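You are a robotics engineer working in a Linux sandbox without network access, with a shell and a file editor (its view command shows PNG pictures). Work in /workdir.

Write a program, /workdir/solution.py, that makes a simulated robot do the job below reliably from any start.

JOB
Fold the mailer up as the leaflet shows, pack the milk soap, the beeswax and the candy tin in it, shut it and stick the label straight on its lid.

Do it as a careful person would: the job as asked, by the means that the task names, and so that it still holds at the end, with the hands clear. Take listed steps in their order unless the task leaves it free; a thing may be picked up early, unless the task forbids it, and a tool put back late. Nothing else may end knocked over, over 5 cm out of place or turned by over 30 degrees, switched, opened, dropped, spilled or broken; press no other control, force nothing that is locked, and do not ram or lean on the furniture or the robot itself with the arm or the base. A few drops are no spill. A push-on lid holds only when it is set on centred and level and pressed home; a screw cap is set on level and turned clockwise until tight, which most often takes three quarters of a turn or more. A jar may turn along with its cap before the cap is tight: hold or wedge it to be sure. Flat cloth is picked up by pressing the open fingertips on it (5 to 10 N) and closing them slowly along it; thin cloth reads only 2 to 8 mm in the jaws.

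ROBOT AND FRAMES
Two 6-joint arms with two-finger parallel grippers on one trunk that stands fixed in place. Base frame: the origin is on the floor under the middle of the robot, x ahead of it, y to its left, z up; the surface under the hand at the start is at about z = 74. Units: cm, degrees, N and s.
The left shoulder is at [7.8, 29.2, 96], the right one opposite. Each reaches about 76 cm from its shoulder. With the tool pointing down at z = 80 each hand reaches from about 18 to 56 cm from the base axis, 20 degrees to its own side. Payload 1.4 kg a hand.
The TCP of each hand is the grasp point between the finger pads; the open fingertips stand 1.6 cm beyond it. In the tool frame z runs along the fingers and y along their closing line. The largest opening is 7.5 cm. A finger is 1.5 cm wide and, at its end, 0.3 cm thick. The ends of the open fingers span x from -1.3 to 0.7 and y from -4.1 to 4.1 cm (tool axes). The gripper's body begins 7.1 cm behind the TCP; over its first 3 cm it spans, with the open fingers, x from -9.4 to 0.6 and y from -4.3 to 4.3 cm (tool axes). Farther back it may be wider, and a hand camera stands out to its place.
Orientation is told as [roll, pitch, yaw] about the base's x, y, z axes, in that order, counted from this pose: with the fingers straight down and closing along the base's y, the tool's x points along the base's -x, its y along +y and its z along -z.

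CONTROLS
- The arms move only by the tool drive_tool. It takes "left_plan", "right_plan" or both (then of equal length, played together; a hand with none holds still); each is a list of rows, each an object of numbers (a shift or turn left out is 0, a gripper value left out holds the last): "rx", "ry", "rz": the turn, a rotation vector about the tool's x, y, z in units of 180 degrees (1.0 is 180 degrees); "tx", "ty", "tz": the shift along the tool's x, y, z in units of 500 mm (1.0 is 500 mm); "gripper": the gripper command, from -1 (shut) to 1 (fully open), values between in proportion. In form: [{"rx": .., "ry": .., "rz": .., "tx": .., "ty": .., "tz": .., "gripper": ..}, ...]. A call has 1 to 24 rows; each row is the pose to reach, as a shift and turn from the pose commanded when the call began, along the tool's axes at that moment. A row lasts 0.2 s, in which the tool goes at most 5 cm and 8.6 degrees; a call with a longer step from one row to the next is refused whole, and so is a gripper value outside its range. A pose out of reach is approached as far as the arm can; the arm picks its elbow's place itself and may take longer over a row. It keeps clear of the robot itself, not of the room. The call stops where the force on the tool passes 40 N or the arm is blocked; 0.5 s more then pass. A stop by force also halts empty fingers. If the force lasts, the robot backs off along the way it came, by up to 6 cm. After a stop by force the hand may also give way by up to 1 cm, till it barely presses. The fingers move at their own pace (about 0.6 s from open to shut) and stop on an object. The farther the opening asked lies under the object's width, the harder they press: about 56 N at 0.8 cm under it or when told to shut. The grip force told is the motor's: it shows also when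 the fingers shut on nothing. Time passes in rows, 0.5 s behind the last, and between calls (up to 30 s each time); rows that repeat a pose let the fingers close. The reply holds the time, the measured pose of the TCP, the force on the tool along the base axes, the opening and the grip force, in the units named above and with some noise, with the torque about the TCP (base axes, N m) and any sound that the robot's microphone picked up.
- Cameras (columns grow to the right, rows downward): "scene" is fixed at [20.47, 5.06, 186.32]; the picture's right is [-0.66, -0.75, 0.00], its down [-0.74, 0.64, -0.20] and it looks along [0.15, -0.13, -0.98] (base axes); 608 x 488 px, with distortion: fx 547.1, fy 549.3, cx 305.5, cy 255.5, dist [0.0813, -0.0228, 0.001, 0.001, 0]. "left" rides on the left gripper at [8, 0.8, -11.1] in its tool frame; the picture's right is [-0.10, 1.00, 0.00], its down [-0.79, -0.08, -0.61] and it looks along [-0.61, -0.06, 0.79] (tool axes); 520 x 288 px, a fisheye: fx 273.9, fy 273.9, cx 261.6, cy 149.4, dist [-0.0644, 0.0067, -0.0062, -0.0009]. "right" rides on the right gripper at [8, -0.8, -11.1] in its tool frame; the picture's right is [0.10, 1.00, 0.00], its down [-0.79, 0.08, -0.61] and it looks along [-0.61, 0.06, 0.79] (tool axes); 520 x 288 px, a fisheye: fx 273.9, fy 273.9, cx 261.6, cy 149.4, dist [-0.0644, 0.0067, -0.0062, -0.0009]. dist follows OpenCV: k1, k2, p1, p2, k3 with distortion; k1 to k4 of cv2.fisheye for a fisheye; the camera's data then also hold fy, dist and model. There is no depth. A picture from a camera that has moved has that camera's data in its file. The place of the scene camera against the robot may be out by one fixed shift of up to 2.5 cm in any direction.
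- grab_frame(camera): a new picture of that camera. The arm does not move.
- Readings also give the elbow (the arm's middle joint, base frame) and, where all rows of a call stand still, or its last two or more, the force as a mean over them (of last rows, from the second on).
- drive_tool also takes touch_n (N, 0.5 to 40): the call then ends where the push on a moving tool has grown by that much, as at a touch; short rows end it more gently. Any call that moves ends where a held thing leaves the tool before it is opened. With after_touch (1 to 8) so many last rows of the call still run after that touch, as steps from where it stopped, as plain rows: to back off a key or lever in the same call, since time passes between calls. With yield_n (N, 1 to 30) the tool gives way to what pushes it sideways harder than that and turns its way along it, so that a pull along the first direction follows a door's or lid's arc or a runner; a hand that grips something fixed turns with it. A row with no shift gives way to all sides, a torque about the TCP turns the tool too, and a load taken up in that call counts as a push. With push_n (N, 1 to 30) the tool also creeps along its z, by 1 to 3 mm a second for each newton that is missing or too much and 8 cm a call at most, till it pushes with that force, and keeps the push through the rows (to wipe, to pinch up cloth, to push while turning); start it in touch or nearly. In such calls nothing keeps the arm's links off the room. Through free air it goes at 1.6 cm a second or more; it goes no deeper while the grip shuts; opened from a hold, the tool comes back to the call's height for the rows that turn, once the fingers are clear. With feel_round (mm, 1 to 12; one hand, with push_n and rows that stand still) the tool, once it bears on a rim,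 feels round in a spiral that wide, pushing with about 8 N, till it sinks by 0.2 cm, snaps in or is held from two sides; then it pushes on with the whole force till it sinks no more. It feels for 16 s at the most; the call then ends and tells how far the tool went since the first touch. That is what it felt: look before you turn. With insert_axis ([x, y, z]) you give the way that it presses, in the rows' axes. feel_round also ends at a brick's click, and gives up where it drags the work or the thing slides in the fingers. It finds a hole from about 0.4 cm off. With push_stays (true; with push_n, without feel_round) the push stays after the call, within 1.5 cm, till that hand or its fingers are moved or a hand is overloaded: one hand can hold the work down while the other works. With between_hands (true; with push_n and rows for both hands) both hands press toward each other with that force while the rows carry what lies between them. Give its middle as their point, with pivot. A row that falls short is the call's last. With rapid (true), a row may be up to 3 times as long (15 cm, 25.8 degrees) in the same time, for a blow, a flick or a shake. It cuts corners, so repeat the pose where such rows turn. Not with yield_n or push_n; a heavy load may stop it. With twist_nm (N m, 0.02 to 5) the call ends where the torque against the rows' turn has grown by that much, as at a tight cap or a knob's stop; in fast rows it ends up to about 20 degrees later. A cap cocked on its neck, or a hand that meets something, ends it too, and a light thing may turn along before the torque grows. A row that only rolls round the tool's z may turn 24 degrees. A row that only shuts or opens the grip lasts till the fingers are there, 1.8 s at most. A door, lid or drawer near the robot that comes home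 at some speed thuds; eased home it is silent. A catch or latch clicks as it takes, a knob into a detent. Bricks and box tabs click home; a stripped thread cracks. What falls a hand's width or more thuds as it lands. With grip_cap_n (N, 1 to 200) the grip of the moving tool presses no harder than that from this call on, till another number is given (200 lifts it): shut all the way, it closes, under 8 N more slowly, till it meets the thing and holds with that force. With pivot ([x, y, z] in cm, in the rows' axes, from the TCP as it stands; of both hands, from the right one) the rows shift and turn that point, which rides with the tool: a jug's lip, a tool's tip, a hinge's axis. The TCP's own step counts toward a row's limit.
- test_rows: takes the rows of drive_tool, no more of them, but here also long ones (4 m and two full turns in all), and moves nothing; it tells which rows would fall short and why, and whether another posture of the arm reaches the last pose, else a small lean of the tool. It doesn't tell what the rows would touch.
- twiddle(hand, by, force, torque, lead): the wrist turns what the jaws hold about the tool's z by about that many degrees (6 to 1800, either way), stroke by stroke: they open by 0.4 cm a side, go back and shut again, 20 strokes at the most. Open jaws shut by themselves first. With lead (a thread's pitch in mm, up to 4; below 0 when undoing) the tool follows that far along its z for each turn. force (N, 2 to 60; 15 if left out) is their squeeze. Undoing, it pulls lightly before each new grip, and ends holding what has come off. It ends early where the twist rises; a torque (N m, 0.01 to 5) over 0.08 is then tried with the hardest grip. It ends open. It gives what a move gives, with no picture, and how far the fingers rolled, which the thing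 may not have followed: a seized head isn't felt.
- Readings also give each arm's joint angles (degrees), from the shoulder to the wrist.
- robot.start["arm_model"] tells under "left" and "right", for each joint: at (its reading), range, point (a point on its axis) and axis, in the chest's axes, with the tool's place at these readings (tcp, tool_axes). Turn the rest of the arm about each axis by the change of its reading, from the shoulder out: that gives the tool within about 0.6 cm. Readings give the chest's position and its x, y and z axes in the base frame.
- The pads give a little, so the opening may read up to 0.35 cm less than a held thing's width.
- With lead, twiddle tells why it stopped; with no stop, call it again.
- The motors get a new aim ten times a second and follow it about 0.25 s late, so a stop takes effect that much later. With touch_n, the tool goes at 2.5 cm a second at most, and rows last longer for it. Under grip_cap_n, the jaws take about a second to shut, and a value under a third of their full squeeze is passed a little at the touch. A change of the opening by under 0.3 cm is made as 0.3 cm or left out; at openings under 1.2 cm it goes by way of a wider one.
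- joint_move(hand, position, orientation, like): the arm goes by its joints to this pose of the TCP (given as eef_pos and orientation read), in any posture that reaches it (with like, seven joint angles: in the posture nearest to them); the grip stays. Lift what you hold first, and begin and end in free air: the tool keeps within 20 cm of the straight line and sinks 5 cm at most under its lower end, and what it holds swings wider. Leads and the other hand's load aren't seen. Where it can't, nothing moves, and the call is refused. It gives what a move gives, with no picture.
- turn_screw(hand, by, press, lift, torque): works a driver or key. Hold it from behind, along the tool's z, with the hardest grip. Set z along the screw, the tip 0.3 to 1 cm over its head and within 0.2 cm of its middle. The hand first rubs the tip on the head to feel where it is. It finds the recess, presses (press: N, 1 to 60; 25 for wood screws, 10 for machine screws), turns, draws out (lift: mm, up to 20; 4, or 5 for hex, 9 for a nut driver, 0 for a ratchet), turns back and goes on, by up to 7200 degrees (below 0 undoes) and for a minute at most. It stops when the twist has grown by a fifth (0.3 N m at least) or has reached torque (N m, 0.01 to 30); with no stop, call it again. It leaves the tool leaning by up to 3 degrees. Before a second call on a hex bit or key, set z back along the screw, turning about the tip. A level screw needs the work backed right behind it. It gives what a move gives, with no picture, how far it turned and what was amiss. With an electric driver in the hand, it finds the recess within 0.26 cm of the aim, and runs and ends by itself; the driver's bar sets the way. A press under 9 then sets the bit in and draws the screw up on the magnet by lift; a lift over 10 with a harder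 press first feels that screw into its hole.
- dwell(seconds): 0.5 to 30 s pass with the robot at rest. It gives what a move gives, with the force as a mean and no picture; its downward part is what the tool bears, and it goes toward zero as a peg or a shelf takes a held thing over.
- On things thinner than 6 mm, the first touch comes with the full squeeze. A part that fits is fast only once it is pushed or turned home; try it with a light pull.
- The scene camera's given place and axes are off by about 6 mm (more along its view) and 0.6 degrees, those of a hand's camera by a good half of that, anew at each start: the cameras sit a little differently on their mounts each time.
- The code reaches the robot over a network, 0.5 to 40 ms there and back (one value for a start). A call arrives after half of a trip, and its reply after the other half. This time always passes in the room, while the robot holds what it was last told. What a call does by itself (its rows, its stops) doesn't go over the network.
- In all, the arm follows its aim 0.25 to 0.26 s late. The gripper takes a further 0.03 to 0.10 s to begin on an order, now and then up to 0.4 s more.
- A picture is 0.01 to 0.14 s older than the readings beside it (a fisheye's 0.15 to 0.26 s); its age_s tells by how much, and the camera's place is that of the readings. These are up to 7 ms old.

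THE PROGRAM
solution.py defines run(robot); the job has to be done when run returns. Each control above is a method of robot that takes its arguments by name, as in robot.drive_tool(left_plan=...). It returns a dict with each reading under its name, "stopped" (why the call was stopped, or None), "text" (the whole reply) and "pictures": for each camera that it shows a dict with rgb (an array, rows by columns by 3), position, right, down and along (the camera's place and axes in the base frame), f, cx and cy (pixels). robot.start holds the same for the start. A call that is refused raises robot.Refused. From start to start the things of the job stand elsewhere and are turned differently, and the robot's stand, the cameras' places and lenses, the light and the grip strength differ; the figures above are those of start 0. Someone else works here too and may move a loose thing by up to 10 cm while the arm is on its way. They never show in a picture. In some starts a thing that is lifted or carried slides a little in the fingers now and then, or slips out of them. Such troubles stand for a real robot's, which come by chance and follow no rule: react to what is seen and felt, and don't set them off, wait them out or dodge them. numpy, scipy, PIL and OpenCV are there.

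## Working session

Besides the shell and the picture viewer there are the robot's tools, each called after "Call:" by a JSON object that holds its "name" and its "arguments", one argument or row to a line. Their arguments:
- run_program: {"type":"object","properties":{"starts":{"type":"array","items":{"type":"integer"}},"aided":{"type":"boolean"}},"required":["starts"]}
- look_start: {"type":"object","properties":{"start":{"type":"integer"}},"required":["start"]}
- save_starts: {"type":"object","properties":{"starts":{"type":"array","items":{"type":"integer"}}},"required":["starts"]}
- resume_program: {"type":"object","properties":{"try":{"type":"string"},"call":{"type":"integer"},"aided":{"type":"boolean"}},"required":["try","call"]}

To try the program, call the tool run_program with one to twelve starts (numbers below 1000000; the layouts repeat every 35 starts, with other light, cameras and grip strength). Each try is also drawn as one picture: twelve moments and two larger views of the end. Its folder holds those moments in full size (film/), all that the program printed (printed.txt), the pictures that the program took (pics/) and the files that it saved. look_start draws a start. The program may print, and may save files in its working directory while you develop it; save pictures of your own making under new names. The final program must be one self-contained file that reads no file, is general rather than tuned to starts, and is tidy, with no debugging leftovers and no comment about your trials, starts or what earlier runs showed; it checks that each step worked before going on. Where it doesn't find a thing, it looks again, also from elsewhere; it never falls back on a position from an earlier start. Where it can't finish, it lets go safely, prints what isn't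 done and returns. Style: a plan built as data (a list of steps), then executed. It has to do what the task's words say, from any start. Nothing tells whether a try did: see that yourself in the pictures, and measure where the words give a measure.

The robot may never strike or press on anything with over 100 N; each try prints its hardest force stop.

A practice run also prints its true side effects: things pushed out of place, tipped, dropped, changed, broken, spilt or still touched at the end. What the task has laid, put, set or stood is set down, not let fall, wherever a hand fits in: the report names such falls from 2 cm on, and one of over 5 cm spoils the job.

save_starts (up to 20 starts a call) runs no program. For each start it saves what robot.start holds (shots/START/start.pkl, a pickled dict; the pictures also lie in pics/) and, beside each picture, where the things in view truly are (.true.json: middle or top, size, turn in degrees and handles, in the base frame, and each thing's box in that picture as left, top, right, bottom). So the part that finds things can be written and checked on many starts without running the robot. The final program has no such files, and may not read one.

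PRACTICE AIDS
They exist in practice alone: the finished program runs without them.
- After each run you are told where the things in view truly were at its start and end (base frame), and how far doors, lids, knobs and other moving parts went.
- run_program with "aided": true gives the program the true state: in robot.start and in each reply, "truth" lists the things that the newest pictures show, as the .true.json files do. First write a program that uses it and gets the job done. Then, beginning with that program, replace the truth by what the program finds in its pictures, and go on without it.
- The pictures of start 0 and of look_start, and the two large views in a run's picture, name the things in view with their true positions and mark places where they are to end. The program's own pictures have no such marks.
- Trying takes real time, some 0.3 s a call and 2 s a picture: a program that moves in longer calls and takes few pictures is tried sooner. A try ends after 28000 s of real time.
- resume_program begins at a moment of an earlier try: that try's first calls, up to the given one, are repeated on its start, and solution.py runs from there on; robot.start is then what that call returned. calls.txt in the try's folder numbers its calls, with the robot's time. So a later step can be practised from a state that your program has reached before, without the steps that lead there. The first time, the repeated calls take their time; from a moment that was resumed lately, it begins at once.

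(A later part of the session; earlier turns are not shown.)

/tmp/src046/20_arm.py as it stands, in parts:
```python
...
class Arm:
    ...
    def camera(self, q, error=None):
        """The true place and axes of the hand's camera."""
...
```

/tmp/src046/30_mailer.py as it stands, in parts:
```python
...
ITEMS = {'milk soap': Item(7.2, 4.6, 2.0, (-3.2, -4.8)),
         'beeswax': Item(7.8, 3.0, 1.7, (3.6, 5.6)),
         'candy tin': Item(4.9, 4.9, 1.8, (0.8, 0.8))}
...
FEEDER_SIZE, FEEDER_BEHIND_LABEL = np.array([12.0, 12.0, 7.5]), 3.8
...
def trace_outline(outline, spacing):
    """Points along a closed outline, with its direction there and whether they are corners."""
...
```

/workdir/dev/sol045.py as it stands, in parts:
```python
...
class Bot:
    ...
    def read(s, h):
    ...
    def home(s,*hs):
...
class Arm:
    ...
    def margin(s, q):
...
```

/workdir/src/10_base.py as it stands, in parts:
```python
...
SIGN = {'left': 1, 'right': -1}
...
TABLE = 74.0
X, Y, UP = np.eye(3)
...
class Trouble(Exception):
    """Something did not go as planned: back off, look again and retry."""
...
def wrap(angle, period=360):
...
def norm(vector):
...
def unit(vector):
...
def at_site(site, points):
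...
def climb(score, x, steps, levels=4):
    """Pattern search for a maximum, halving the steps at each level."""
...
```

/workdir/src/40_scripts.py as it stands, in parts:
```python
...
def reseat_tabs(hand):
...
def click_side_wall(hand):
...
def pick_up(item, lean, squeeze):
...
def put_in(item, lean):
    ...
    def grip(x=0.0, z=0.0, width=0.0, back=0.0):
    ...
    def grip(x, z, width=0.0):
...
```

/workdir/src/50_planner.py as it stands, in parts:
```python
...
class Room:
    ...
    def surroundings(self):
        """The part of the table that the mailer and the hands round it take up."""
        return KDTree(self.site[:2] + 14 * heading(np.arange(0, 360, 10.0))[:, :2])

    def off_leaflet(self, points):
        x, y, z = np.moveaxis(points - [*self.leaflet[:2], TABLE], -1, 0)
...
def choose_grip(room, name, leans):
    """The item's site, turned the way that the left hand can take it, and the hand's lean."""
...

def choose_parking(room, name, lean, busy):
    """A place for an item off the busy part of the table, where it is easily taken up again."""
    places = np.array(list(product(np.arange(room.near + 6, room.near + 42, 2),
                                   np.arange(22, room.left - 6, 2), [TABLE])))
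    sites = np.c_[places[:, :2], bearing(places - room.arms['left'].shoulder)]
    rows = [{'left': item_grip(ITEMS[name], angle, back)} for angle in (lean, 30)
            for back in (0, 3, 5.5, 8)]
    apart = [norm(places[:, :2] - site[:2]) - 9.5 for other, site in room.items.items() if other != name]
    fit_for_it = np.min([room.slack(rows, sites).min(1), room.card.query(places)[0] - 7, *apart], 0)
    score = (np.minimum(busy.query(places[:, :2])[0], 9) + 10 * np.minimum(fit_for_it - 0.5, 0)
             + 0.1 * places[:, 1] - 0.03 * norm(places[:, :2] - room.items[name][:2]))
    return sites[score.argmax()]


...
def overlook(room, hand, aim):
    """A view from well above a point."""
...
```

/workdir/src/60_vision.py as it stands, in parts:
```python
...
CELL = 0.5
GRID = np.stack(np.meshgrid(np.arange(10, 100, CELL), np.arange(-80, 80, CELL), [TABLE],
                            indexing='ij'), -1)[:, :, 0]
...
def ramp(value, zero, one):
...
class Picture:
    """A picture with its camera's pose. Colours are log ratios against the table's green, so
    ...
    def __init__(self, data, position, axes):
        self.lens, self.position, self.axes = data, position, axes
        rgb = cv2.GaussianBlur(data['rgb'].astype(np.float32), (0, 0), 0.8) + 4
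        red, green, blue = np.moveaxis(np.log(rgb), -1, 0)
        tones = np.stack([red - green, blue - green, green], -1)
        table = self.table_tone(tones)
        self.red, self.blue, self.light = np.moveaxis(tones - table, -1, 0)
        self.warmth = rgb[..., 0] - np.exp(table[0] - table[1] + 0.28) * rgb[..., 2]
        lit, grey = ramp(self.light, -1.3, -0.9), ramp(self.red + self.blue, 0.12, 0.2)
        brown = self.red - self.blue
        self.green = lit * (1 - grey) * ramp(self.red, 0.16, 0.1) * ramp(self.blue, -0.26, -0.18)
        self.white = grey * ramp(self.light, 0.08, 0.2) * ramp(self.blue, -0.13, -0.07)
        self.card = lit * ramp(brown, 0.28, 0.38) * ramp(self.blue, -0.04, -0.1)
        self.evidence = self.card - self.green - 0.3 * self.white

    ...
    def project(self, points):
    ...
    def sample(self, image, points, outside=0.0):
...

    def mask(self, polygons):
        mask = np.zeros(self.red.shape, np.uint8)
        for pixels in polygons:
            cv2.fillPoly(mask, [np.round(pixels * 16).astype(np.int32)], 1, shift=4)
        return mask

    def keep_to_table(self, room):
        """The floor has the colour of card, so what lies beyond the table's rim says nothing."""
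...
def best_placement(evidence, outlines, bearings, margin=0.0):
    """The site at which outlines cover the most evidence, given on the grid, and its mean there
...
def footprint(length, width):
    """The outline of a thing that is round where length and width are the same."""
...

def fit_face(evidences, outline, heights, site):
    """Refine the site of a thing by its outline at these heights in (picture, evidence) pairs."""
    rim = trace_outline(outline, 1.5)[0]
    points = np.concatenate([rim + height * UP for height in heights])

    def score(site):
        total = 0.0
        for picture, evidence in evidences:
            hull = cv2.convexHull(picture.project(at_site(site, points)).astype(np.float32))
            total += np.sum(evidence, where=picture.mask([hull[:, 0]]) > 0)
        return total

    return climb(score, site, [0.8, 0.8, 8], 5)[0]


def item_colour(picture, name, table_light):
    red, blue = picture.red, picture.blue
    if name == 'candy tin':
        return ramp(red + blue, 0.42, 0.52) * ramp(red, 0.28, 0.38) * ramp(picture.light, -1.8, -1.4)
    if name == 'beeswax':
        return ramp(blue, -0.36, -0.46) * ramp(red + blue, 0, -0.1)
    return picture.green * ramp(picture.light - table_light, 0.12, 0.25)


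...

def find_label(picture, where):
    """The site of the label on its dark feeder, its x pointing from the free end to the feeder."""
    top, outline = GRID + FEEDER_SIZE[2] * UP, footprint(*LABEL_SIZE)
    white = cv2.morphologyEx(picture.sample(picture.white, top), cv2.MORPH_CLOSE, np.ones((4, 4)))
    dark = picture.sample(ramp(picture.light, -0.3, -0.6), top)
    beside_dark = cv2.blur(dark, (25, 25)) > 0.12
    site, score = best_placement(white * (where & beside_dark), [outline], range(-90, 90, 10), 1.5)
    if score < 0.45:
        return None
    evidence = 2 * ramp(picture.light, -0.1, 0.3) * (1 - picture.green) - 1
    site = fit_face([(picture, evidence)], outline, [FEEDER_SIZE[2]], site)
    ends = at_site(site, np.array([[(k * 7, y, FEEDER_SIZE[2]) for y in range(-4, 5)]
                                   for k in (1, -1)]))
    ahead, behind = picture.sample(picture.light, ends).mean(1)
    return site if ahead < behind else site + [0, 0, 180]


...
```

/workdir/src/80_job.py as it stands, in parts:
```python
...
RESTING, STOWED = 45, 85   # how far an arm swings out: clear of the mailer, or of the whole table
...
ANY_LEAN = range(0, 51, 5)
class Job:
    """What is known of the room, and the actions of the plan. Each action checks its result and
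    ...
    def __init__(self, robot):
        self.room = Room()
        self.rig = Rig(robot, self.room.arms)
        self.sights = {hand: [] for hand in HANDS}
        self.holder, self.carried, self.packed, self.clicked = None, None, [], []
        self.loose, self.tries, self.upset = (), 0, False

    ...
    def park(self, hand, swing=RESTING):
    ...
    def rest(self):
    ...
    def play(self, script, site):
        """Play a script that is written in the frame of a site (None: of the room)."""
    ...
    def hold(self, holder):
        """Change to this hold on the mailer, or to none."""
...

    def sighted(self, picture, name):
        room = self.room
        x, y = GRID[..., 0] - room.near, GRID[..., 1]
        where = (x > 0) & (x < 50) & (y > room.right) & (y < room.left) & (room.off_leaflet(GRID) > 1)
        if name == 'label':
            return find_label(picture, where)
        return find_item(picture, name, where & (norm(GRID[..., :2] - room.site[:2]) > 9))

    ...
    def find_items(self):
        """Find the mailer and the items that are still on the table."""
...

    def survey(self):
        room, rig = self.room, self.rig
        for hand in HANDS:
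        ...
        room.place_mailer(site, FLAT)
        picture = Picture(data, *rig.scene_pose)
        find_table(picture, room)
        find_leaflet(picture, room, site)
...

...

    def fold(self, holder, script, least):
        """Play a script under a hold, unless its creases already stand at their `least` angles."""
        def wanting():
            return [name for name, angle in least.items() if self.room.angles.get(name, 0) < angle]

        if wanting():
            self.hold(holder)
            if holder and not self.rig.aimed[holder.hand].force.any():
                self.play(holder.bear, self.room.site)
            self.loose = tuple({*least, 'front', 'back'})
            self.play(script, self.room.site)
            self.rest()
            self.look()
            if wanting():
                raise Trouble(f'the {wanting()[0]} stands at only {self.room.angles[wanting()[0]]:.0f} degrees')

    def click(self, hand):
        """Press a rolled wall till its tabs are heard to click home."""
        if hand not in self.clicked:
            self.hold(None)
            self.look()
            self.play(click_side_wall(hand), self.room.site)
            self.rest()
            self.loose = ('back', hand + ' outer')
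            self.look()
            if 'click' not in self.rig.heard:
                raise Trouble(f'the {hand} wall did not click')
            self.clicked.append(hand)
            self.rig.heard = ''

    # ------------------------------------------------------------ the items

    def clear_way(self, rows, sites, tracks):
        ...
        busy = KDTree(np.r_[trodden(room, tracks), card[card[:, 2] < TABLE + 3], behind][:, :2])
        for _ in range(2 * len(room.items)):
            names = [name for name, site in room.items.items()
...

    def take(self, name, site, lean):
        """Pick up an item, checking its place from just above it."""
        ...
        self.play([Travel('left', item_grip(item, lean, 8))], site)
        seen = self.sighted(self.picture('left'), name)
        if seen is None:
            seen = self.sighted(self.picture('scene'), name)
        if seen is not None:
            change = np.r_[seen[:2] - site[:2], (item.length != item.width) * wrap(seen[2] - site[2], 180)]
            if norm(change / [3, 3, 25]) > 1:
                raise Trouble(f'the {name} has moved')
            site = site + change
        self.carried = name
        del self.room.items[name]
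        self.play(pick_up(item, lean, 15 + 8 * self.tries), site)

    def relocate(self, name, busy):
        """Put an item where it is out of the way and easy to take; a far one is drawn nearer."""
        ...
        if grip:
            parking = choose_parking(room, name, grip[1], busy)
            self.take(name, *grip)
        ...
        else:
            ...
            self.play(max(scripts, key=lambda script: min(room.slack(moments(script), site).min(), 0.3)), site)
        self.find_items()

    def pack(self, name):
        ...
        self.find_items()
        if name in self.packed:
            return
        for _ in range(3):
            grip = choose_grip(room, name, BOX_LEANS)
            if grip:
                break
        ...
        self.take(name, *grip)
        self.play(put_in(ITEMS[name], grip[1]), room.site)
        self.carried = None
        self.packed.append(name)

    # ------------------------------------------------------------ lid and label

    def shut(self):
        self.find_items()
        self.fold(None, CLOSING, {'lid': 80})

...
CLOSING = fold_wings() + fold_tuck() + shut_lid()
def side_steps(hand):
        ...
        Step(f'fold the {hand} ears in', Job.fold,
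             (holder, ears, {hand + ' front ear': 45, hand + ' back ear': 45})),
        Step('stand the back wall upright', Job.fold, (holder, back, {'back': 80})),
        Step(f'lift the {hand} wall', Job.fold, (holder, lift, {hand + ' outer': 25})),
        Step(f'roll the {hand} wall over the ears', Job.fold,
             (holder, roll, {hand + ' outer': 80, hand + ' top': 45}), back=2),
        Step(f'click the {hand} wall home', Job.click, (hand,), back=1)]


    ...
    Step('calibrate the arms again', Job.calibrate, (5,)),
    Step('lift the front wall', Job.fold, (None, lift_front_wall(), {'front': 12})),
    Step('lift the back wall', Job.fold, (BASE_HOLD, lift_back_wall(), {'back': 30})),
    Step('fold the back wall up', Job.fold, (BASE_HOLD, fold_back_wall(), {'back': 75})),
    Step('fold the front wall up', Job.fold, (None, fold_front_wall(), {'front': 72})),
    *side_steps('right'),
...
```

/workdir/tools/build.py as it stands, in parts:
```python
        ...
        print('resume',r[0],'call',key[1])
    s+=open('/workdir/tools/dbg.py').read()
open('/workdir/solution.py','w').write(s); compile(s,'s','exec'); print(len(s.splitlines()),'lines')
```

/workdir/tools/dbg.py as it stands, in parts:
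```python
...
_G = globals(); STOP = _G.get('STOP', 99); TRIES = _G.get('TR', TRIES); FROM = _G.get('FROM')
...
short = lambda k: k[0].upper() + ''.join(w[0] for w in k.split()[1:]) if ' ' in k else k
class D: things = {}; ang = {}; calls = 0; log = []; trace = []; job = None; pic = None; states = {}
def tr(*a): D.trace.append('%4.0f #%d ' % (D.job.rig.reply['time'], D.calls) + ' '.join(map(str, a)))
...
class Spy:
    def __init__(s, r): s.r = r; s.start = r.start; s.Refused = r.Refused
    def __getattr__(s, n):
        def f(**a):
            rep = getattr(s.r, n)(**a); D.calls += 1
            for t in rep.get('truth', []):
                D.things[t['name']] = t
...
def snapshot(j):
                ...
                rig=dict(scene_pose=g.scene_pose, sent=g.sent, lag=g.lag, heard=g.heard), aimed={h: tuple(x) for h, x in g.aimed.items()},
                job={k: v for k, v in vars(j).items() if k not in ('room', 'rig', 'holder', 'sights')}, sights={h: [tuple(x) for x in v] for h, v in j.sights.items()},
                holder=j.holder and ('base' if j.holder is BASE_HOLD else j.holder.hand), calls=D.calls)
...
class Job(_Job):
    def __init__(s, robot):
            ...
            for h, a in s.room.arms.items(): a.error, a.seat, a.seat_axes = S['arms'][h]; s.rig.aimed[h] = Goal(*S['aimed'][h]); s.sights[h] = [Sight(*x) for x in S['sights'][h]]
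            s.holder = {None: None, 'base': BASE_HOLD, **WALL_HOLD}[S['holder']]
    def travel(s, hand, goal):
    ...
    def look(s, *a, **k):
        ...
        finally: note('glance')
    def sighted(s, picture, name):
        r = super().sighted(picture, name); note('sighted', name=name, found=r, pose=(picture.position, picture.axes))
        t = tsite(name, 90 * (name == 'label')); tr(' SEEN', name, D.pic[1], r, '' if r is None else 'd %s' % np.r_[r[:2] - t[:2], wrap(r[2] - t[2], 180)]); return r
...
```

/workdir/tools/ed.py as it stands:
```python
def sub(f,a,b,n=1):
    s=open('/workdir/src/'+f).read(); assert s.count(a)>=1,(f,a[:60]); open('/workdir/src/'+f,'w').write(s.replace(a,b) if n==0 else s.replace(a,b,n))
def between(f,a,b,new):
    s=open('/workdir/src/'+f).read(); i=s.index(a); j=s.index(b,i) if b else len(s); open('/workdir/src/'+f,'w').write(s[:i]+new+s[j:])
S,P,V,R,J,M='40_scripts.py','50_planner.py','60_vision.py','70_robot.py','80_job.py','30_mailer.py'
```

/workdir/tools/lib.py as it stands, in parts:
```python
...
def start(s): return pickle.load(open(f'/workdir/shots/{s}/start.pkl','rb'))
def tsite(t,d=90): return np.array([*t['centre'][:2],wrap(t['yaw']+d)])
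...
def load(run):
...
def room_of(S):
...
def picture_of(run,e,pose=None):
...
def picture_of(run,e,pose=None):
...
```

```bash
cd /workdir; cat > tools/evalfind.py <<'E'
exec(open('/workdir/tools/lib.py').read())
from collections import defaultdict
st=defaultdict(list); bad=[]
for run in sorted(os.path.basename(p) for p in glob.glob('/workdir/runs/%s_*'%sys.argv[1])):
    if not os.path.exists(f'/workdir/runs/{run}/log.pkl'): continue
    log,_=load(run); last=None; seen=set()
    for e in log:
        if e['kind']!='sighted' or e['name'] not in e['things']: continue
        n=e['name']; T=tsite(e['things'][n],90*(n=='label')); M=tsite(e['things']['mailer']); r=room_of(e['state'])
        key=(n,e['pic'][1],tuple(T.round()))
        if key in seen and e['pic'][1]=='scene': continue
        seen.add(key)
        if not last or last[0]!=e['pic'][0]: Pc=picture_of(run,e); Pc.keep_to_table(r); last=e['pic'][0],Pc
        j=Job.__new__(Job); j.room=r; f=j.sighted(last[1],n)
        if f is None: bad.append((run[4:],e['pic'][:2],n,'none',T.round())); continue
        d=np.r_[f[:2]-T[:2]-(r.site[:2]-M[:2]),0 if n=='candy tin' else wrap(f[2]-T[2],360 if n=='label' else 180)]
        if norm(d/[1.2,1.2,10])>1: bad.append((run[4:],e['pic'][:2],n,d.round(1),T.round()))
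        else: st[n,e['pic'][1]].append(d)
for k,v in sorted(st.items()): print(k,len(v),np.mean(v,0),np.std(v,0))
for b in bad: print(*b)
E
OMP_NUM_THREADS=1 python3 tools/evalfind.py 046
```

```text
('beeswax', 'left') 43 [ 0.28  0.37 -0.06] [0.45 0.45 1.71]
('beeswax', 'scene') 23 [-0.12 -0.15  0.07] [0.19 0.18 2.51]
('candy tin', 'left') 22 [0.09 0.12 0.  ] [0.36 0.28 0.  ]
('candy tin', 'scene') 31 [0.02 0.06 0.  ] [0.21 0.15 0.  ]
('label', 'scene') 12 [ 0.05  0.1  -0.38] [0.18 0.1  0.84]
('milk soap', 'left') 10 [-0.09  0.17  0.  ] [0.44 0.19 0.77]
('milk soap', 'scene') 22 [-0.14 -0.16  0.39] [0.31 0.15 1.64]
start0 (63, 'scene') beeswax none [58. 50. 20.]
start0 (67, 'left') beeswax none [58. 50. 20.]
start0 (70, 'left') beeswax none [58. 50. 20.]
start0 (92, 'left') beeswax none [58. 50. 20.]
start0 (95, 'left') beeswax none [58. 50. 20.]
start0 (100, 'left') candy tin none [ 33.  49. -47.]
start0 (116, 'left') beeswax none [58. 50. 20.]
start0 (119, 'left') beeswax none [58. 50. 20.]
start0 (124, 'left') candy tin none [ 33.  49. -47.]
start0 (140, 'left') beeswax none [58. 50. 20.]
start0 (143, 'left') beeswax none [58. 50. 20.]
start0 (148, 'left') candy tin none [ 33.  49. -47.]
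start0 (164, 'left') beeswax none [58. 50. 20.]
start0 (167, 'left') beeswax none [58. 50. 20.]
start0 (172, 'left') candy tin none [ 33.  49. -47.]
start0 (188, 'left') beeswax none [58. 50. 20.]
start0 (191, 'left') beeswax none [58. 50. 20.]
start0 (196, 'left') candy tin none [ 33.  49. -47.]
start10 (129, 'left') beeswax [0.6 1.1 1. ] [  30.   47. -145.]
start10 (155, 'left') beeswax [ 0.7  1.  -0.5] [  30.   47. -145.]
start10 (193, 'left') beeswax [0.6 1.1 0.5] [  30.   47. -145.]
start10 (244, 'left') beeswax [0.6 1.1 0.5] [  30.   47. -144.]
start10 (268, 'left') beeswax [0.6 1.1 0. ] [  30.   47. -145.]
start10 (293, 'left') beeswax [0.9 1.2 2.5] [  38.   47. -152.]
start10 (306, 'left') beeswax [ 1.1  1.  -0.5] [  38.   47. -153.]
start10 (319, 'left') beeswax [1.  1.1 0. ] [  38.   47. -152.]
start10 (331, 'left') beeswax [0.8 1.1 3. ] [  38.   47. -152.]
start10 (355, 'left') beeswax [0.9 0.9 0. ] [  38.   47. -153.]
start10 (368, 'left') beeswax [0.9 1.  0. ] [  38.   47. -151.]
start10 (381, 'left') beeswax [1.  1.1 0. ] [  38.   47. -152.]
start10 (393, 'left') beeswax [0.8 1.1 0. ] [  38.   47. -152.]
start10 (406, 'left') beeswax [0.9 1.  0. ] [  38.   47. -152.]
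start10 (419, 'left') beeswax [0.9 1.  0. ] [  38.   47. -152.]
start10 (443, 'left') beeswax [1. 1. 0.] [  38.   47. -152.]
start10 (456, 'left') beeswax [ 0.9  1.  -0.5] [  38.   47. -152.]
start10 (469, 'left') beeswax [1.  1.1 0.5] [  38.   47. -152.]
start10 (481, 'left') beeswax [0.9 1.  0. ] [  38.   47. -152.]
start10 (494, 'left') beeswax [1.1 1.  0. ] [  38.   47. -152.]
start10 (507, 'left') beeswax [ 0.9  1.  -0.5] [  38.   47. -152.]
start10 (531, 'left') beeswax [0.8 0.9 0. ] [  38.   47. -152.]
start10 (544, 'left') beeswax [0.9 1.  0.5] [  38.   47. -152.]
start10 (556, 'left') beeswax [0.8 1.  0. ] [  38.   47. -152.]
start10 (568, 'left') beeswax [0.8 1.1 1.5] [  38.   47. -152.]
start10 (581, 'left') beeswax [0.9 1.  0.5] [  38.   47. -153.]
start10 (594, 'left') beeswax [0.8 1.1 0.5] [  38.   47. -152.]
start10 (622, 'left') beeswax [1. 1. 0.] [  38.   47. -152.]
start10 (634, 'left') beeswax [1.  1.1 0. ] [  38.   47. -153.]
start10 (647, 'left') beeswax [0.9 1.  0.5] [  38.   47. -151.]
start10 (660, 'left') beeswax [1. 1. 0.] [  38.   47. -153.]
start10 (673, 'left') beeswax [0.9 1.  0. ] [  38.   47. -152.]
start10 (686, 'left') beeswax [ 0.9  1.  -0.5] [  38.   47. -151.]
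start10 (709, 'left') beeswax [1.  0.9 0. ] [  38.   47. -152.]
start10 (722, 'left') beeswax [ 0.9  1.1 -1. ] [  38.   47. -152.]
start10 (735, 'left') beeswax [0.9 1.1 0. ] [  38.   47. -151.]
start10 (748, 'left') beeswax [0.9 1.  0. ] [  38.   47. -152.]
start10 (760, 'left') beeswax [0.9 1.1 0.5] [  38.   47. -152.]
start10 (772, 'left') beeswax [1.  1.1 0. ] [  38.   47. -151.]
start10 (796, 'left') beeswax [0.9 1.  0.5] [  38.   47. -152.]
start10 (809, 'left') beeswax [ 0.9  1.1 -1. ] [  38.   47. -152.]
start10 (822, 'left') beeswax [0.8 1.1 0. ] [  38.   47. -151.]
start10 (835, 'left') beeswax [0.8 1.  0.5] [  38.   47. -152.]
start10 (848, 'left') beeswax [0.9 1.  0.5] [  38.   47. -152.]
start10 (860, 'left') beeswax [0.9 1.  1. ] [  38.   47. -152.]
start10 (884, 'left') beeswax [0.8 1.  0.5] [  38.   47. -153.]
start10 (897, 'left') beeswax [0.8 1.1 0. ] [  38.   47. -151.]
start10 (910, 'left') beeswax [0.9 1.1 0. ] [  38.   47. -152.]
start10 (923, 'left') beeswax [ 0.9  1.1 -1. ] [  38.   47. -151.]
start10 (936, 'left') beeswax [0.8 1.1 1. ] [  38.   47. -151.]
start10 (949, 'left') beeswax [0.8 1.1 0.5] [  38.   47. -152.]
start10 (973, 'left') beeswax [0.8 1.  1. ] [  38.   47. -152.]
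start10 (986, 'left') beeswax [0.9 1.1 0. ] [  38.   47. -152.]
start10 (998, 'left') beeswax [0.9 1.1 0.5] [  38.   47. -151.]
start10 (1011, 'left') beeswax [0.7 1.  0. ] [  38.   47. -152.]
start10 (1024, 'left') beeswax [0.9 1.1 0. ] [  38.   47. -151.]
start10 (1037, 'left') beeswax [0.9 1.1 0. ] [  38.   47. -152.]
start10 (1060, 'left') beeswax [0.9 1.1 1. ] [  38.   47. -152.]
start10 (1073, 'left') beeswax [1. 1. 0.] [  38.   47. -152.]
start10 (1085, 'left') beeswax [0.9 1.3 2. ] [  38.   47. -151.]
start10 (1098, 'left') beeswax [0.8 1.2 3. ] [  38.   47. -151.]
start10 (1111, 'left') beeswax [0.9 1.1 1. ] [  38.   47. -153.]
start10 (1123, 'left') beeswax [0.9 1.2 1.5] [  38.   47. -151.]
start10 (1152, 'left') beeswax [0.8 1.1 0. ] [  38.   47. -151.]
start10 (1165, 'left') beeswax [0.8 1.1 0.5] [  38.   47. -152.]
start10 (1177, 'left') beeswax [0.8 1.1 0.5] [  38.   47. -152.]
start10 (1189, 'left') beeswax [0.8 1.1 0.5] [  38.   47. -152.]
start10 (1201, 'left') beeswax [ 0.8  1.1 -0.5] [  38.   47. -151.]
start10 (1213, 'left') beeswax [0.9 1.2 2. ] [  38.   47. -152.]
start10 (1237, 'left') beeswax [0.9 1.1 0.5] [  38.   47. -152.]
start10 (1249, 'left') beeswax [0.8 1.1 0. ] [  38.   47. -152.]
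start10 (1261, 'left') beeswax [0.8 1.1 2. ] [  38.   47. -151.]
start10 (1274, 'left') beeswax [0.9 1.  0.5] [  38.   47. -152.]
start10 (1286, 'left') beeswax [0.9 1.2 3. ] [  38.   47. -152.]
start10 (1299, 'left') beeswax [0.8 1.1 1. ] [  38.   47. -151.]
start10 (1323, 'left') beeswax [0.8 1.1 2. ] [  38.   47. -152.]
start10 (1336, 'left') beeswax [ 0.9  1.  -1. ] [  38.   47. -153.]
start10 (1349, 'left') beeswax [0.8 1.1 3. ] [  38.   47. -151.]
start10 (1362, 'left') beeswax [ 1.  1. -1.] [  38.   47. -151.]
start10 (1374, 'left') beeswax [ 1.   0.8 -6. ] [  38.   47. -151.]
start10 (1387, 'left') beeswax [1.  1.1 0.5] [  38.   47. -152.]
start10 (1410, 'left') beeswax [0.8 1.  0. ] [  38.   47. -152.]
start10 (1423, 'left') beeswax [0.9 1.1 0. ] [  38.   47. -152.]
start10 (1435, 'left') beeswax [ 0.9  1.1 -0.5] [  38.   47. -152.]
start10 (1448, 'left') beeswax [0.9 1.1 1. ] [  38.   47. -151.]
start10 (1461, 'left') beeswax [0.9 1.1 0.5] [  38.   47. -152.]
start10 (1473, 'left') beeswax [ 0.9  1.1 -0.5] [  38.   47. -152.]
start10 (1497, 'left') beeswax [0.9 1.  1. ] [  38.   47. -151.]
start10 (1510, 'left') beeswax [ 0.9  0.9 -1. ] [  38.   47. -151.]
start10 (1522, 'left') beeswax [ 0.9  1.  -1.5] [  38.   47. -152.]
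start10 (1535, 'left') beeswax [0.9 1.1 0. ] [  38.   47. -151.]
start10 (1548, 'left') beeswax [0.7 1.  1. ] [  38.   47. -152.]
start10 (1561, 'left') beeswax [0.9 1.  0. ] [  38.   47. -153.]
start10 (1585, 'left') beeswax [ 0.9  1.  -0.5] [  38.   47. -151.]
start10 (1598, 'left') beeswax [1.  1.1 0. ] [  38.   47. -151.]
start10 (1611, 'left') beeswax [0.9 1.1 1. ] [  38.   47. -152.]
start10 (1624, 'left') beeswax [0.9 1.1 0. ] [  38.   47. -152.]
start10 (1637, 'left') beeswax [ 0.9  1.  -0.5] [  38.   47. -151.]
start10 (1650, 'left') beeswax [0.9 1.  0.5] [  38.   47. -152.]
start11 (158, 'left') candy tin [1.1 0.6 0. ] [ 65.  24. 124.]
start4 (63, 'scene') beeswax none [30. 57. 48.]
start4 (66, 'left') candy tin none [55. 39. 23.]
start4 (141, 'left') candy tin none [55. 39. 23.]
start4 (327, 'left') beeswax [0.9 0.8 2. ] [30. 57. 48.]
start4 (327, 'left') candy tin none [55. 39. 23.]
start4 (355, 'left') candy tin none [55. 39. 23.]
start4 (383, 'left') candy tin none [55. 39. 23.]
start4 (411, 'left') candy tin none [55. 39. 23.]
start4 (454, 'left') candy tin none [55. 39. 23.]
start4 (487, 'left') beeswax none [30. 57. 48.]
start4 (490, 'left') beeswax none [30. 57. 48.]
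start4 (526, 'left') candy tin none [55. 39. 23.]
start4 (559, 'left') candy tin none [55. 39. 23.]
start7 (5, 'scene') beeswax none [ 45.  18. -10.]
start7 (9, 'left') beeswax none [ 45.  18. -10.]
start7 (13, 'left') beeswax none [ 45.  18. -10.]
start7 (17, 'left') beeswax [1.3 1.2 0. ] [ 45.  18. -10.]
start7 (17, 'left') candy tin [1.6 1.2 0. ] [  49.   36. -165.]
start8 (5, 'scene') beeswax none [46. 36. 97.]
start8 (8, 'left') beeswax none [46. 36. 97.]
start8 (63, 'left') beeswax [ -6.1  35.2 -73. ] [46. 36. 97.]
start8 (80, 'left') beeswax [ 27.4  36.1 -89. ] [46. 36. 97.]
start8 (97, 'left') beeswax [ -5.5  36.  -75. ] [46. 36. 97.]
start8 (114, 'left') beeswax [26.5 36.  83.5] [46. 36. 97.]
start9 (5, 'scene') beeswax none [  40.   38. -150.]
start9 (8, 'left') beeswax none [  40.   38. -150.]
start9 (13, 'left') beeswax none [  40.   38. -150.]
start9 (18, 'left') candy tin [0.8 1.4 0. ] [  51.   30. -146.]
```

```bash
cd /workdir; sed -i 's/^for b in bad: print(\*b)/u={}\nfor b in bad: u.setdefault((b[0],b[1][1],b[2],str(b[3])=="none"),[]).append(b)\nfor v in list(u.values())[:25]: print(len(v),*v[0])/' tools/evalfind.py; cat > /tmp/e3.py <<'E'
exec(open('/workdir/tools/lib.py').read())
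tiles=[]
for s,c,n in ((0,63,'beeswax'),(7,5,'beeswax'),(8,5,'beeswax'),(9,5,'beeswax'),(4,63,'beeswax'),(0,67,'beeswax'),(7,9,'beeswax'),(9,8,'beeswax'),(8,63,'beeswax'),(10,293,'beeswax'),(4,66,'candy tin'),(0,100,'candy tin')):
    run=f'046_start{s}'; log,_=load(run); e=[e for e in log if e['kind']=='sighted' and e['pic'][0]==c and e['name']==n][0]; Pc=picture_of(run,e); r=room_of(e['state'])
    t=e['things'][n]; p=np.r_[np.array(t['centre'][:2])+r.site[:2]-tsite(e['things']['mailer'])[:2],75.7]; px=Pc.project(p)
    pts=at_site(np.r_[p[:2],t['yaw']+90],np.array([[(x,y,1.7) for x in (-2,0,2) for y in (-.7,0,.7)]]))
    print(s,c,n,px.round(),[np.median(Pc.sample(k,pts)).round(2) for k in (Pc.red,Pc.blue,Pc.light)])
    im=Pc.lens['rgb']; w=40 if e['pic'][1]=='scene' else 100
    im=cv2.getRectSubPix(im,(2*w,2*w),tuple(map(float,px))); tiles.append(cv2.resize(im,(220,220),interpolation=cv2.INTER_CUBIC))
cv2.imwrite('/workdir/dev/v.jpg',np.vstack([np.hstack(tiles[:6]),np.hstack(tiles[6:])])[...,::-1])
E
OMP_NUM_THREADS=1 python3 /tmp/e3.py | sed 's/np.float32//g'
```

```text
0 63 beeswax [ -7. 377.] [(0.0), (0.0), (0.0)]
7 5 beeswax [243. 256.] [(0.13), (-0.09), (-0.13)]
8 5 beeswax [200. 259.] [(0.17), (-0.07), (-0.02)]
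9 5 beeswax [166. 338.] [(0.16), (-0.05), (-0.25)]
4 63 beeswax [ 90. 518.] [(0.0), (0.0), (0.0)]
0 67 beeswax [407.  -6.] [(0.0), (0.0), (0.0)]
7 9 beeswax [348. 177.] [(0.2), (0.02), (-0.87)]
9 8 beeswax [221.  -3.] [(0.0), (0.0), (0.0)]
8 63 beeswax [256.  78.] [(0.11), (-0.02), (-0.17)]
10 293 beeswax [269.  87.] [(0.2), (-0.0), (0.13)]
4 66 candy tin [171. 186.] [(0.17), (0.08), (-1.03)]
0 100 candy tin [162. 248.] [(0.19), (0.09), (-1.38)]
```

View /workdir/dev/v.jpg

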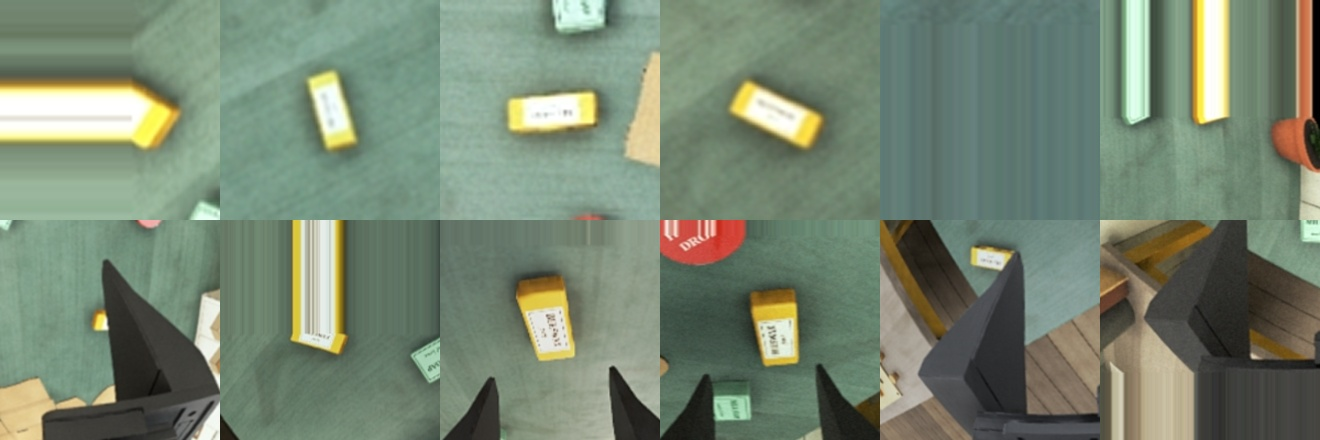

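```bash
cd /workdir; python3 - <<'E'
exec(open('tools/ed.py').read())
between(V,"def item_colour(","def find_label(",'''def item_colour(picture, name, table_light=-np.inf):
    red, blue = picture.red, picture.blue
    if name == 'candy tin':
        return ramp(red + blue, 0.42, 0.52) * ramp(red, 0.28, 0.38) * ramp(picture.light, -1.8, -1.4)
    if name == 'beeswax':
        return ramp(blue, -0.36, -0.46) * ramp(red + blue, 0, -0.1)
    return picture.green * ramp(picture.light - table_light, 0.12, 0.25)


def find_item(picture, name, where):
    """The site of an item within the cells `where` of the grid, or None. The soap is a paler
    green than the table round it; the others have their own colour round a white print."""
    item = ITEMS[name]
    top, outline = GRID + item.height * UP, footprint(item.length, item.width)
    light = picture.sample(picture.light * picture.green, top)
    background = cv2.medianBlur(np.uint8(np.clip(128 + 100 * light, 0, 255)), 35) / 100 - 1.28
    colour = picture.sample(item_colour(picture, name), top)
    printed = (1 - picture.green) * (1 - picture.card) * ramp(picture.light, -0.8, -0.5)
    if name == 'milk soap':
        colour *= ramp(light - background, 0.12, 0.25)
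    else:
        framed = cv2.dilate(colour, np.ones((11, 11), np.uint8)) * picture.sample(printed, top)
        colour = np.maximum(colour, 0.7 * framed)
    bearings = [0] if item.length == item.width else range(-90, 90, 10)
    site, score = best_placement(colour * where, [outline], bearings, 1.0)
    if score < 0.35:
        return None
    cell = np.unravel_index(norm(GRID[..., :2] - site[:2]).argmin(), where.shape)
    own = item_colour(picture, name, background[cell])
    evidence = 2 * own - np.maximum(own, picture.green + picture.card)
    if name == 'milk soap':
        return fit_face(picture, evidence, outline, [item.height], site)
    return fit_face(picture, evidence + 0.3 * printed, outline, [0.3, item.height], site)


def shows_in_box(picture, name, site):
    floor = np.array(list(product(np.arange(-5, 5.1, CELL), np.arange(-8, 8.1, CELL), [1.8])))
    return picture.sample(item_colour(picture, name), at_site(site, floor)[None]).sum() * CELL ** 2 > 3


''')
between(V,"def fit_face(","def item_colour(",'''def fit_face(picture, evidence, outline, heights, site):
    """Refine the site of a thing so that its outline at these heights takes in the most evidence."""
    rim = trace_outline(outline, 1.5)[0]
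    points = np.concatenate([rim + height * UP for height in heights])

    def score(site):
        hull = cv2.convexHull(picture.project(at_site(site, points)).astype(np.float32))
        return np.sum(evidence, where=picture.mask([hull[:, 0]]) > 0)

    return climb(score, site, [0.8, 0.8, 8], 5)[0]


''')
sub(V,"fit_face([(picture, evidence)], outline, [FEEDER_SIZE[2]], site)","fit_face(picture, evidence, outline, [FEEDER_SIZE[2]], site)")
sub(V,"    def mask(self, polygons):",'''    def margin(self, points):
        """How many pixels inside the picture's border the points lie."""
        pixels = self.project(points)
        return np.minimum(pixels, self.red.shape[::-1] - pixels).min(-1)

    def mask(self, polygons):''')
between(J,"    def sighted(self","    def survey(",'''    def sighted(self, picture, name, around=None):
        """A thing's site in a picture, sought on all the table or only around a place."""
        room = self.room
        x, y = GRID[..., 0] - room.near, GRID[..., 1]
        where = (x > 0) & (x < 50) & (y > room.right) & (y < room.left) & (room.off_leaflet(GRID) > 1)
        if around is not None:
            where &= norm(GRID[..., :2] - around[:2]) < 16
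        if name == 'label':
            return find_label(picture, where)
        return find_item(picture, name, where & (norm(GRID[..., :2] - room.site[:2]) > 9))

    def find(self, name, picture):
        """A thing's site from the scene camera's picture, or else from a hand's camera."""
        room, hand = self.room, 'right' if name == 'label' else 'left'
        aims = [room.items[name]] if name in room.items else []
        aims += [(room.near + x, SIGN[hand] * y) for x, y in product((12, 34, 23), (46, 28, 10))]
        site = self.sighted(picture, name)
        for aim in aims:
            if site is None:
                self.travel(hand, overlook(room, hand, [*aim[:2], TABLE]))
                site = self.sighted(self.picture(hand), name)
        if site is None:
            raise Trouble(f'the {name} is nowhere to be seen')
        return site

    def take_stock(self):
        """Find the mailer and the items anew, on the table or in the box."""
        self.park('left', STOWED + 20 * (self.tries % 2))
        picture = self.picture('scene')
        self.look(picture)
        if len(self.clicked) == 2 and self.room.angles.get('lid', 0) < 25:
            self.packed = [name for name in ITEMS if shows_in_box(picture, name, self.room.site)]
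        self.room.items = {name: self.find(name, picture) for name in ITEMS if name not in self.packed}
        self.upset = False

''')
s=open('src/'+J).read().replace("self.find_items()","self.take_stock()"); open('src/'+J,'w').write(s)
sub(J,"        picture = Picture(data, *rig.scene_pose)\n","        picture = self.overview = Picture(data, *rig.scene_pose)\n")
sub(J,"        self.loose, self.tries, self.upset = (), 0, False","        self.overview, self.loose, self.tries, self.upset = None, (), 0, False")
between(J,"        for _ in range(2 * len(room.items)):","    def take(self",'''        def helps(name):
            now = busy.query(room.items[name][:2])[0]
            return (now < ITEMS[name].length / 2 + 1.5
                    and now + 2 < busy.query(choose_parking(room, name, 30, busy, self.overview)[:2])[0])

        for _ in range(len(room.items) + 2):
            names = list(filter(helps, room.items))
            if names:
                self.hold(None)
                self.relocate(min(names, key=lambda name: not choose_grip(room, name, ANY_LEAN)), busy)

''')
sub(J,"[:, :2])\n        def helps","[:, :2])\n\n        def helps")
sub(J,"choose_parking(room, name, grip[1], busy)","choose_parking(room, name, grip[1], busy, self.overview)")
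sub(P,"def choose_parking(room, name, lean, busy):","def choose_parking(room, name, lean, busy, overview):")
sub(P,"             + 0.1 * places[:, 1] - 0.03","             + np.minimum(overview.margin(places) - 25, 0).clip(-20) / 10 + 0.1 * places[:, 1] - 0.03")
sub(J,'''        seen = self.sighted(self.picture('left'), name)
        if seen is None:
            seen = self.sighted(self.picture('scene'), name)
        if seen is not None:
            change = np.r_[seen[:2] - site[:2], (item.length != item.width) * wrap(seen[2] - site[2], 180)]
            if norm(change / [3, 3, 25]) > 1:
                raise Trouble(f'the {name} has moved')
            site = site + change
        self.carried = name
        del self.room.items[name]
        self.play(pick_up(item, lean, 15 + 8 * self.tries), site)
''','''        seen = self.sighted(self.picture('left'), name, site)
        if seen is None:
            raise Trouble(f'the {name} is not where it was')
        change = np.r_[seen[:2] - site[:2], (item.length != item.width) * wrap(seen[2] - site[2], 180)]
        if norm(change / [3, 3, 25]) > 1:
            self.room.items[name] = seen
            raise Trouble(f'the {name} has moved')
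        self.carried = name
        del self.room.items[name]
        self.play(pick_up(item, lean, 15 + 5 * self.tries), site + change)
''')
between(J,"    def fold(self","    # ------------------------------------------------------------ the items",'''    def fold(self, holder, script, least):
        """Play a script under a hold, unless its creases already stand at their `least` angles.
        Of each pair of these the first is demanded at the first tries, the second later on."""
        def wanting(which):
            return [name for name, angles in least.items() if self.room.angles.get(name, 0) < angles[which]]

        if wanting(0):
            self.hold(holder)
            if holder and not self.rig.aimed[holder.hand].force.any():
                self.play(holder.bear, self.room.site)
            self.loose = tuple(dict.fromkeys(['back', 'front', *least]))
            self.play(script, self.room.site)
            self.rest()
            self.look()
            for name in wanting(min(self.tries, 1)):
                raise Trouble(f'the {name} stands at only {self.room.angles[name]:.0f} degrees')

    def click(self, hand):
        """Press a rolled wall till its tabs are heard to click home."""
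        if hand not in self.clicked:
            self.hold(None)
            self.look()
            self.play(reseat_tabs(hand) * bool(self.tries) + click_side_wall(hand), self.room.site)
            self.rest()
            self.loose = ('back', hand + ' outer')
            self.look()
            if 'click' not in self.rig.heard:
                raise Trouble(f'the {hand} wall did not click')
            self.clicked.append(hand)
            self.rig.heard = ''

''')
sub(J,"Of each pair of these the first is demanded at the first tries, the second later on.","Of each pair of these the first is demanded at the first try, the second later on.")
sub(J,"{hand + ' front ear': 45, hand + ' back ear': 45}","{hand + ' front ear': (45, -90), hand + ' back ear': (45, -90)}")
sub(J,"{'back': 80}","{'back': (84, 78)}")
sub(J,"{hand + ' outer': 25}","{hand + ' outer': (25, 20)}")
sub(J,"{hand + ' outer': 80, hand + ' top': 45}","{hand + ' outer': (80, 78), hand + ' top': (45, 0)}")
sub(J,"{'front': 12}","{'front': (12, 10)}")
sub(J,"{'back': 30}","{'back': (30, 25)}")
sub(J,"{'back': 75}","{'back': (75, 70)}")
sub(J,"{'front': 72}","{'front': (72, 65)}")
sub(J,"{'lid': 80}","{'lid': (80, 80)}")
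sub(J,'''        self.play(put_in(ITEMS[name], grip[1]), room.site)
        self.carried = None
        self.packed.append(name)
''','''        self.play(put_in(ITEMS[name], grip[1]), room.site)
        self.carried = None
        self.take_stock()
        if name not in self.packed:
            raise Trouble(f'the {name} is not in the box')
''')
sub(J,'''        self.hold(None)
        self.take_stock()
        if name in self.packed:
            return
''','''        if name in self.packed:
            return
        self.hold(None)
        self.rest()
''')
sub(J,'''        self.take_stock()
        self.fold(None, CLOSING''','''        self.fold(None, CLOSING''')
s=open('tools/dbg.py').read()
s=s.replace("def sighted(s, picture, name):\n        r = super().sighted(picture, name);","def sighted(s, picture, name, *a):\n        r = super().sighted(picture, name, *a);")
s=s.replace("('room', 'rig', 'holder', 'sights')","('room', 'rig', 'holder', 'sights', 'overview')")
s=s.replace("            s.holder = {None","            s.overview = s.picture('scene')\n            s.holder = {None")
s=s.replace("            for t in rep.get('truth', []):","            if rep['time'] > _G.get('TMAX', 1500) + D.t0: raise RuntimeError('time cap')\n            for t in rep.get('truth', []):")
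s=s.replace("class D: things","class D: t0 = 0; things").replace("s.r = r; s.start = r.start;","s.r = r; D.t0 = r.start['time']; s.start = r.start;")
open('tools/dbg.py','w').write(s)
E
OMP_NUM_THREADS=1 python3 tools/evalfind.py 046
```

```text
('beeswax', 'left') 57 [ 0.2   0.37 -0.48] [0.44 0.43 1.94]
('beeswax', 'scene') 26 [-0.12 -0.13  0.77] [0.2  0.18 2.35]
('candy tin', 'left') 21 [0.01 0.1  0.  ] [0.32 0.25 0.  ]
('candy tin', 'scene') 31 [0.   0.09 0.  ] [0.22 0.17 0.  ]
('label', 'scene') 12 [ 0.05  0.1  -0.38] [0.18 0.1  0.84]
('milk soap', 'left') 10 [-0.09  0.17  0.  ] [0.44 0.19 0.77]
('milk soap', 'scene') 22 [-0.14 -0.16  0.39] [0.31 0.15 1.64]
1 start0 (63, 'scene') beeswax none [58. 50. 20.]
12 start0 (67, 'left') beeswax none [58. 50. 20.]
1 start0 (78, 'left') candy tin [1.1 0.6 0. ] [ 34.  39. -42.]
5 start0 (100, 'left') candy tin none [ 33.  49. -47.]
85 start10 (129, 'left') beeswax [0.6 1.1 1. ] [  30.   47. -145.]
1 start11 (158, 'left') candy tin [1.1 0.6 0. ] [ 65.  24. 124.]
1 start2 (40, 'left') beeswax [ 17.1  36.7 -56. ] [  52.   34. -124.]
2 start4 (53, 'left') beeswax [ 20.9  38.1 -66.5] [26. 29. 72.]
1 start4 (63, 'scene') beeswax none [30. 57. 48.]
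9 start4 (66, 'left') candy tin none [55. 39. 23.]
1 start4 (490, 'left') beeswax none [30. 57. 48.]
1 start7 (9, 'left') beeswax none [ 45.  18. -10.]
2 start7 (13, 'left') beeswax [-0.4  1.3 -1. ] [ 45.  18. -10.]
1 start7 (17, 'left') candy tin [1.6 1.2 0. ] [  49.   36. -165.]
4 start8 (63, 'left') beeswax [ -6.4  34.9 -77. ] [46. 36. 97.]
1 start9 (8, 'left') beeswax [ 0.8  1.8 -2. ] [  40.   38. -150.]
1 start9 (13, 'left') beeswax none [  40.   38. -150.]
1 start9 (18, 'left') candy tin [0.7 1.3 0. ] [  51.   30. -146.]
```

```bash
cd /workdir; cat > /tmp/e3.py <<'E'
exec(open('/workdir/tools/lib.py').read())
tiles=[]
for s,c,n in ((8,63,'beeswax'),(2,40,'beeswax')):
    run=f'046_start{s}'; log,_=load(run); e=[e for e in log if e['kind']=='sighted' and e['pic'][0]==c and e['name']==n][0]; Pc=picture_of(run,e); r=room_of(e['state']); print(r.near,r.right,r.left)
    j=Job.__new__(Job); j.room=r; f=j.sighted(Pc,n); px=Pc.project(np.r_[f[:2],75.7]); print(f,px,(np.r_[f[:2],75.7]-Pc.position)@Pc.axes)
    tiles.append(Pc.lens['rgb'])
cv2.imwrite('/workdir/dev/v.jpg',np.hstack(tiles)[...,::-1])
E
OMP_NUM_THREADS=1 python3 /tmp/e3.py
```

```text
25.5 -60.0 69.5
[39.8 70.4 20. ] [294.76 187.18] [ 6.47  7.37 52.72]
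26.0 -55.0 68.0
[69.8 69.2  0. ] [307.73 192.2 ] [ 9.84  9.13 57.2 ]
```

View /workdir/dev/v.jpg

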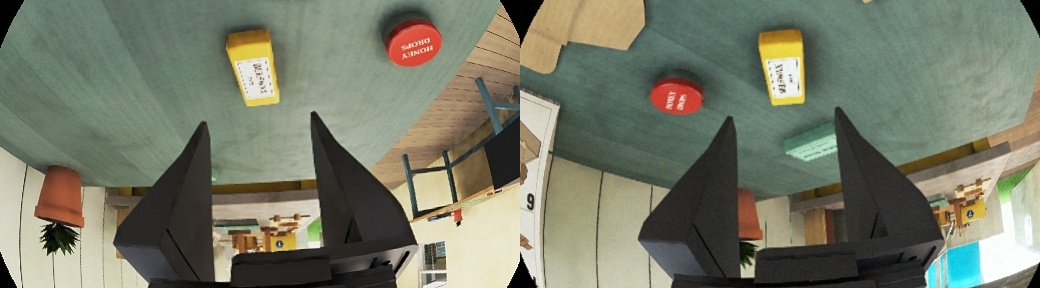

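```bash
cd /workdir; python3 - <<'E'
exec(open('tools/ed.py').read())
sub(J,"        if around is not None:\n","        where &= unit(picture.position - GRID)[..., 2] > 0.45\n        if around is not None:\n")
E
OMP_NUM_THREADS=1 python3 tools/evalfind.py 046 | grep -v "^(" | grep -v none; sed -n 60,100p tools/dry.py
```

```text
1 start0 (78, 'left') candy tin [1.1 0.6 0. ] [ 34.  39. -42.]
85 start10 (129, 'left') beeswax [0.6 1.1 1. ] [  30.   47. -145.]
1 start11 (158, 'left') candy tin [1.1 0.6 0. ] [ 65.  24. 124.]
1 start4 (327, 'left') beeswax [0.9 0.8 1.5] [30. 57. 48.]
2 start7 (13, 'left') beeswax [-0.4  1.3 -1. ] [ 45.  18. -10.]
1 start7 (17, 'left') candy tin [1.6 1.2 0. ] [  49.   36. -165.]
1 start9 (8, 'left') beeswax [ 0.8  1.8 -2. ] [  40.   38. -150.]
1 start9 (18, 'left') candy tin [0.7 1.3 0. ] [  51.   30. -146.]
        for pts in np.split(mailer_shape(site,ang).points+UP*.1,RIM_SPLITS): cv2.fillPoly(im,[np.round(P.project(pts)*16).astype(np.int32)],(215,165,105),cv2.LINE_AA,4)
        for k,t in s.items.items():
            for z in (0,1,ITEMS[k].height): paint(box(t,*ITEMS[k][:2],z),{'m':(165,215,185),'b':(235,200,60),'c':(215,70,60)}[k[0]])
        d['rgb']=im; return s.reply(pictures={camera:d})
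    peeled=False; ang={}
_Job=Job
class Job(_Job):
    def __init__(s,robot):
        super().__init__(robot); robot.job=s; s.F=robot; pm=s.room.place_mailer
        def hook(site,angles):
            fn=sys._getframe(1).f_code.co_name
            if fn=='bring': robot.site=site; V and print('    at',site)
            if fn=='play': robot.ang={**robot.ang,**{k:v for k,v in angles.items() if s.room.angles.get(k)!=v}}
            pm(site,angles)
        s.room.place_mailer=hook
    def take(s,name,site,lean): super().take(name,site,lean); del s.F.items[name]; V and print('    take',name,site,lean)
    def play(s,script,site):
        super().play(script,site)
        if sys._getframe(1).f_code.co_name=='relocate':
            name=sys._getframe(1).f_locals['name']; s.F.items[name]=site if s.carried else site-np.r_[10*heading(site[2])[:2],0]; V and print('    moved' if s.carried else '    raked',name,s.F.items[name]); s.F.moved+=name[0] if s.carried else name[0].upper()
def wrapstep(st):
    def act(job,*a):
        F=job.F; t,c=F.t,time.process_time(); F.worst={}
        try: st.action(job,*a)
        finally:
            if V or any(v<-.5 for v in F.worst.values()): print(' %-42s %4.0fs cpu %4.1f'%(st.name,F.t-t,time.process_time()-c),' '.join('%s/%s %.1f'%(*k,v) for k,v in F.worst.items()))
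        if st.action is _Job.bring: F.sites.append(str(F.site.round().astype(int)))
    return st._replace(action=act)
PLAN=[wrapstep(p) for p in PLAN]
for n in eval(sys.argv[1]):
    F=Fake(n); F.sites=[]; F.moved=''; c=time.process_time(); run(F); print('== %d sim %.0fs cpu %.0fs calls %d pics %d'%(n,F.t,time.process_time()-c,F.calls,F.pics),*F.sites,F.moved,flush=True)
```

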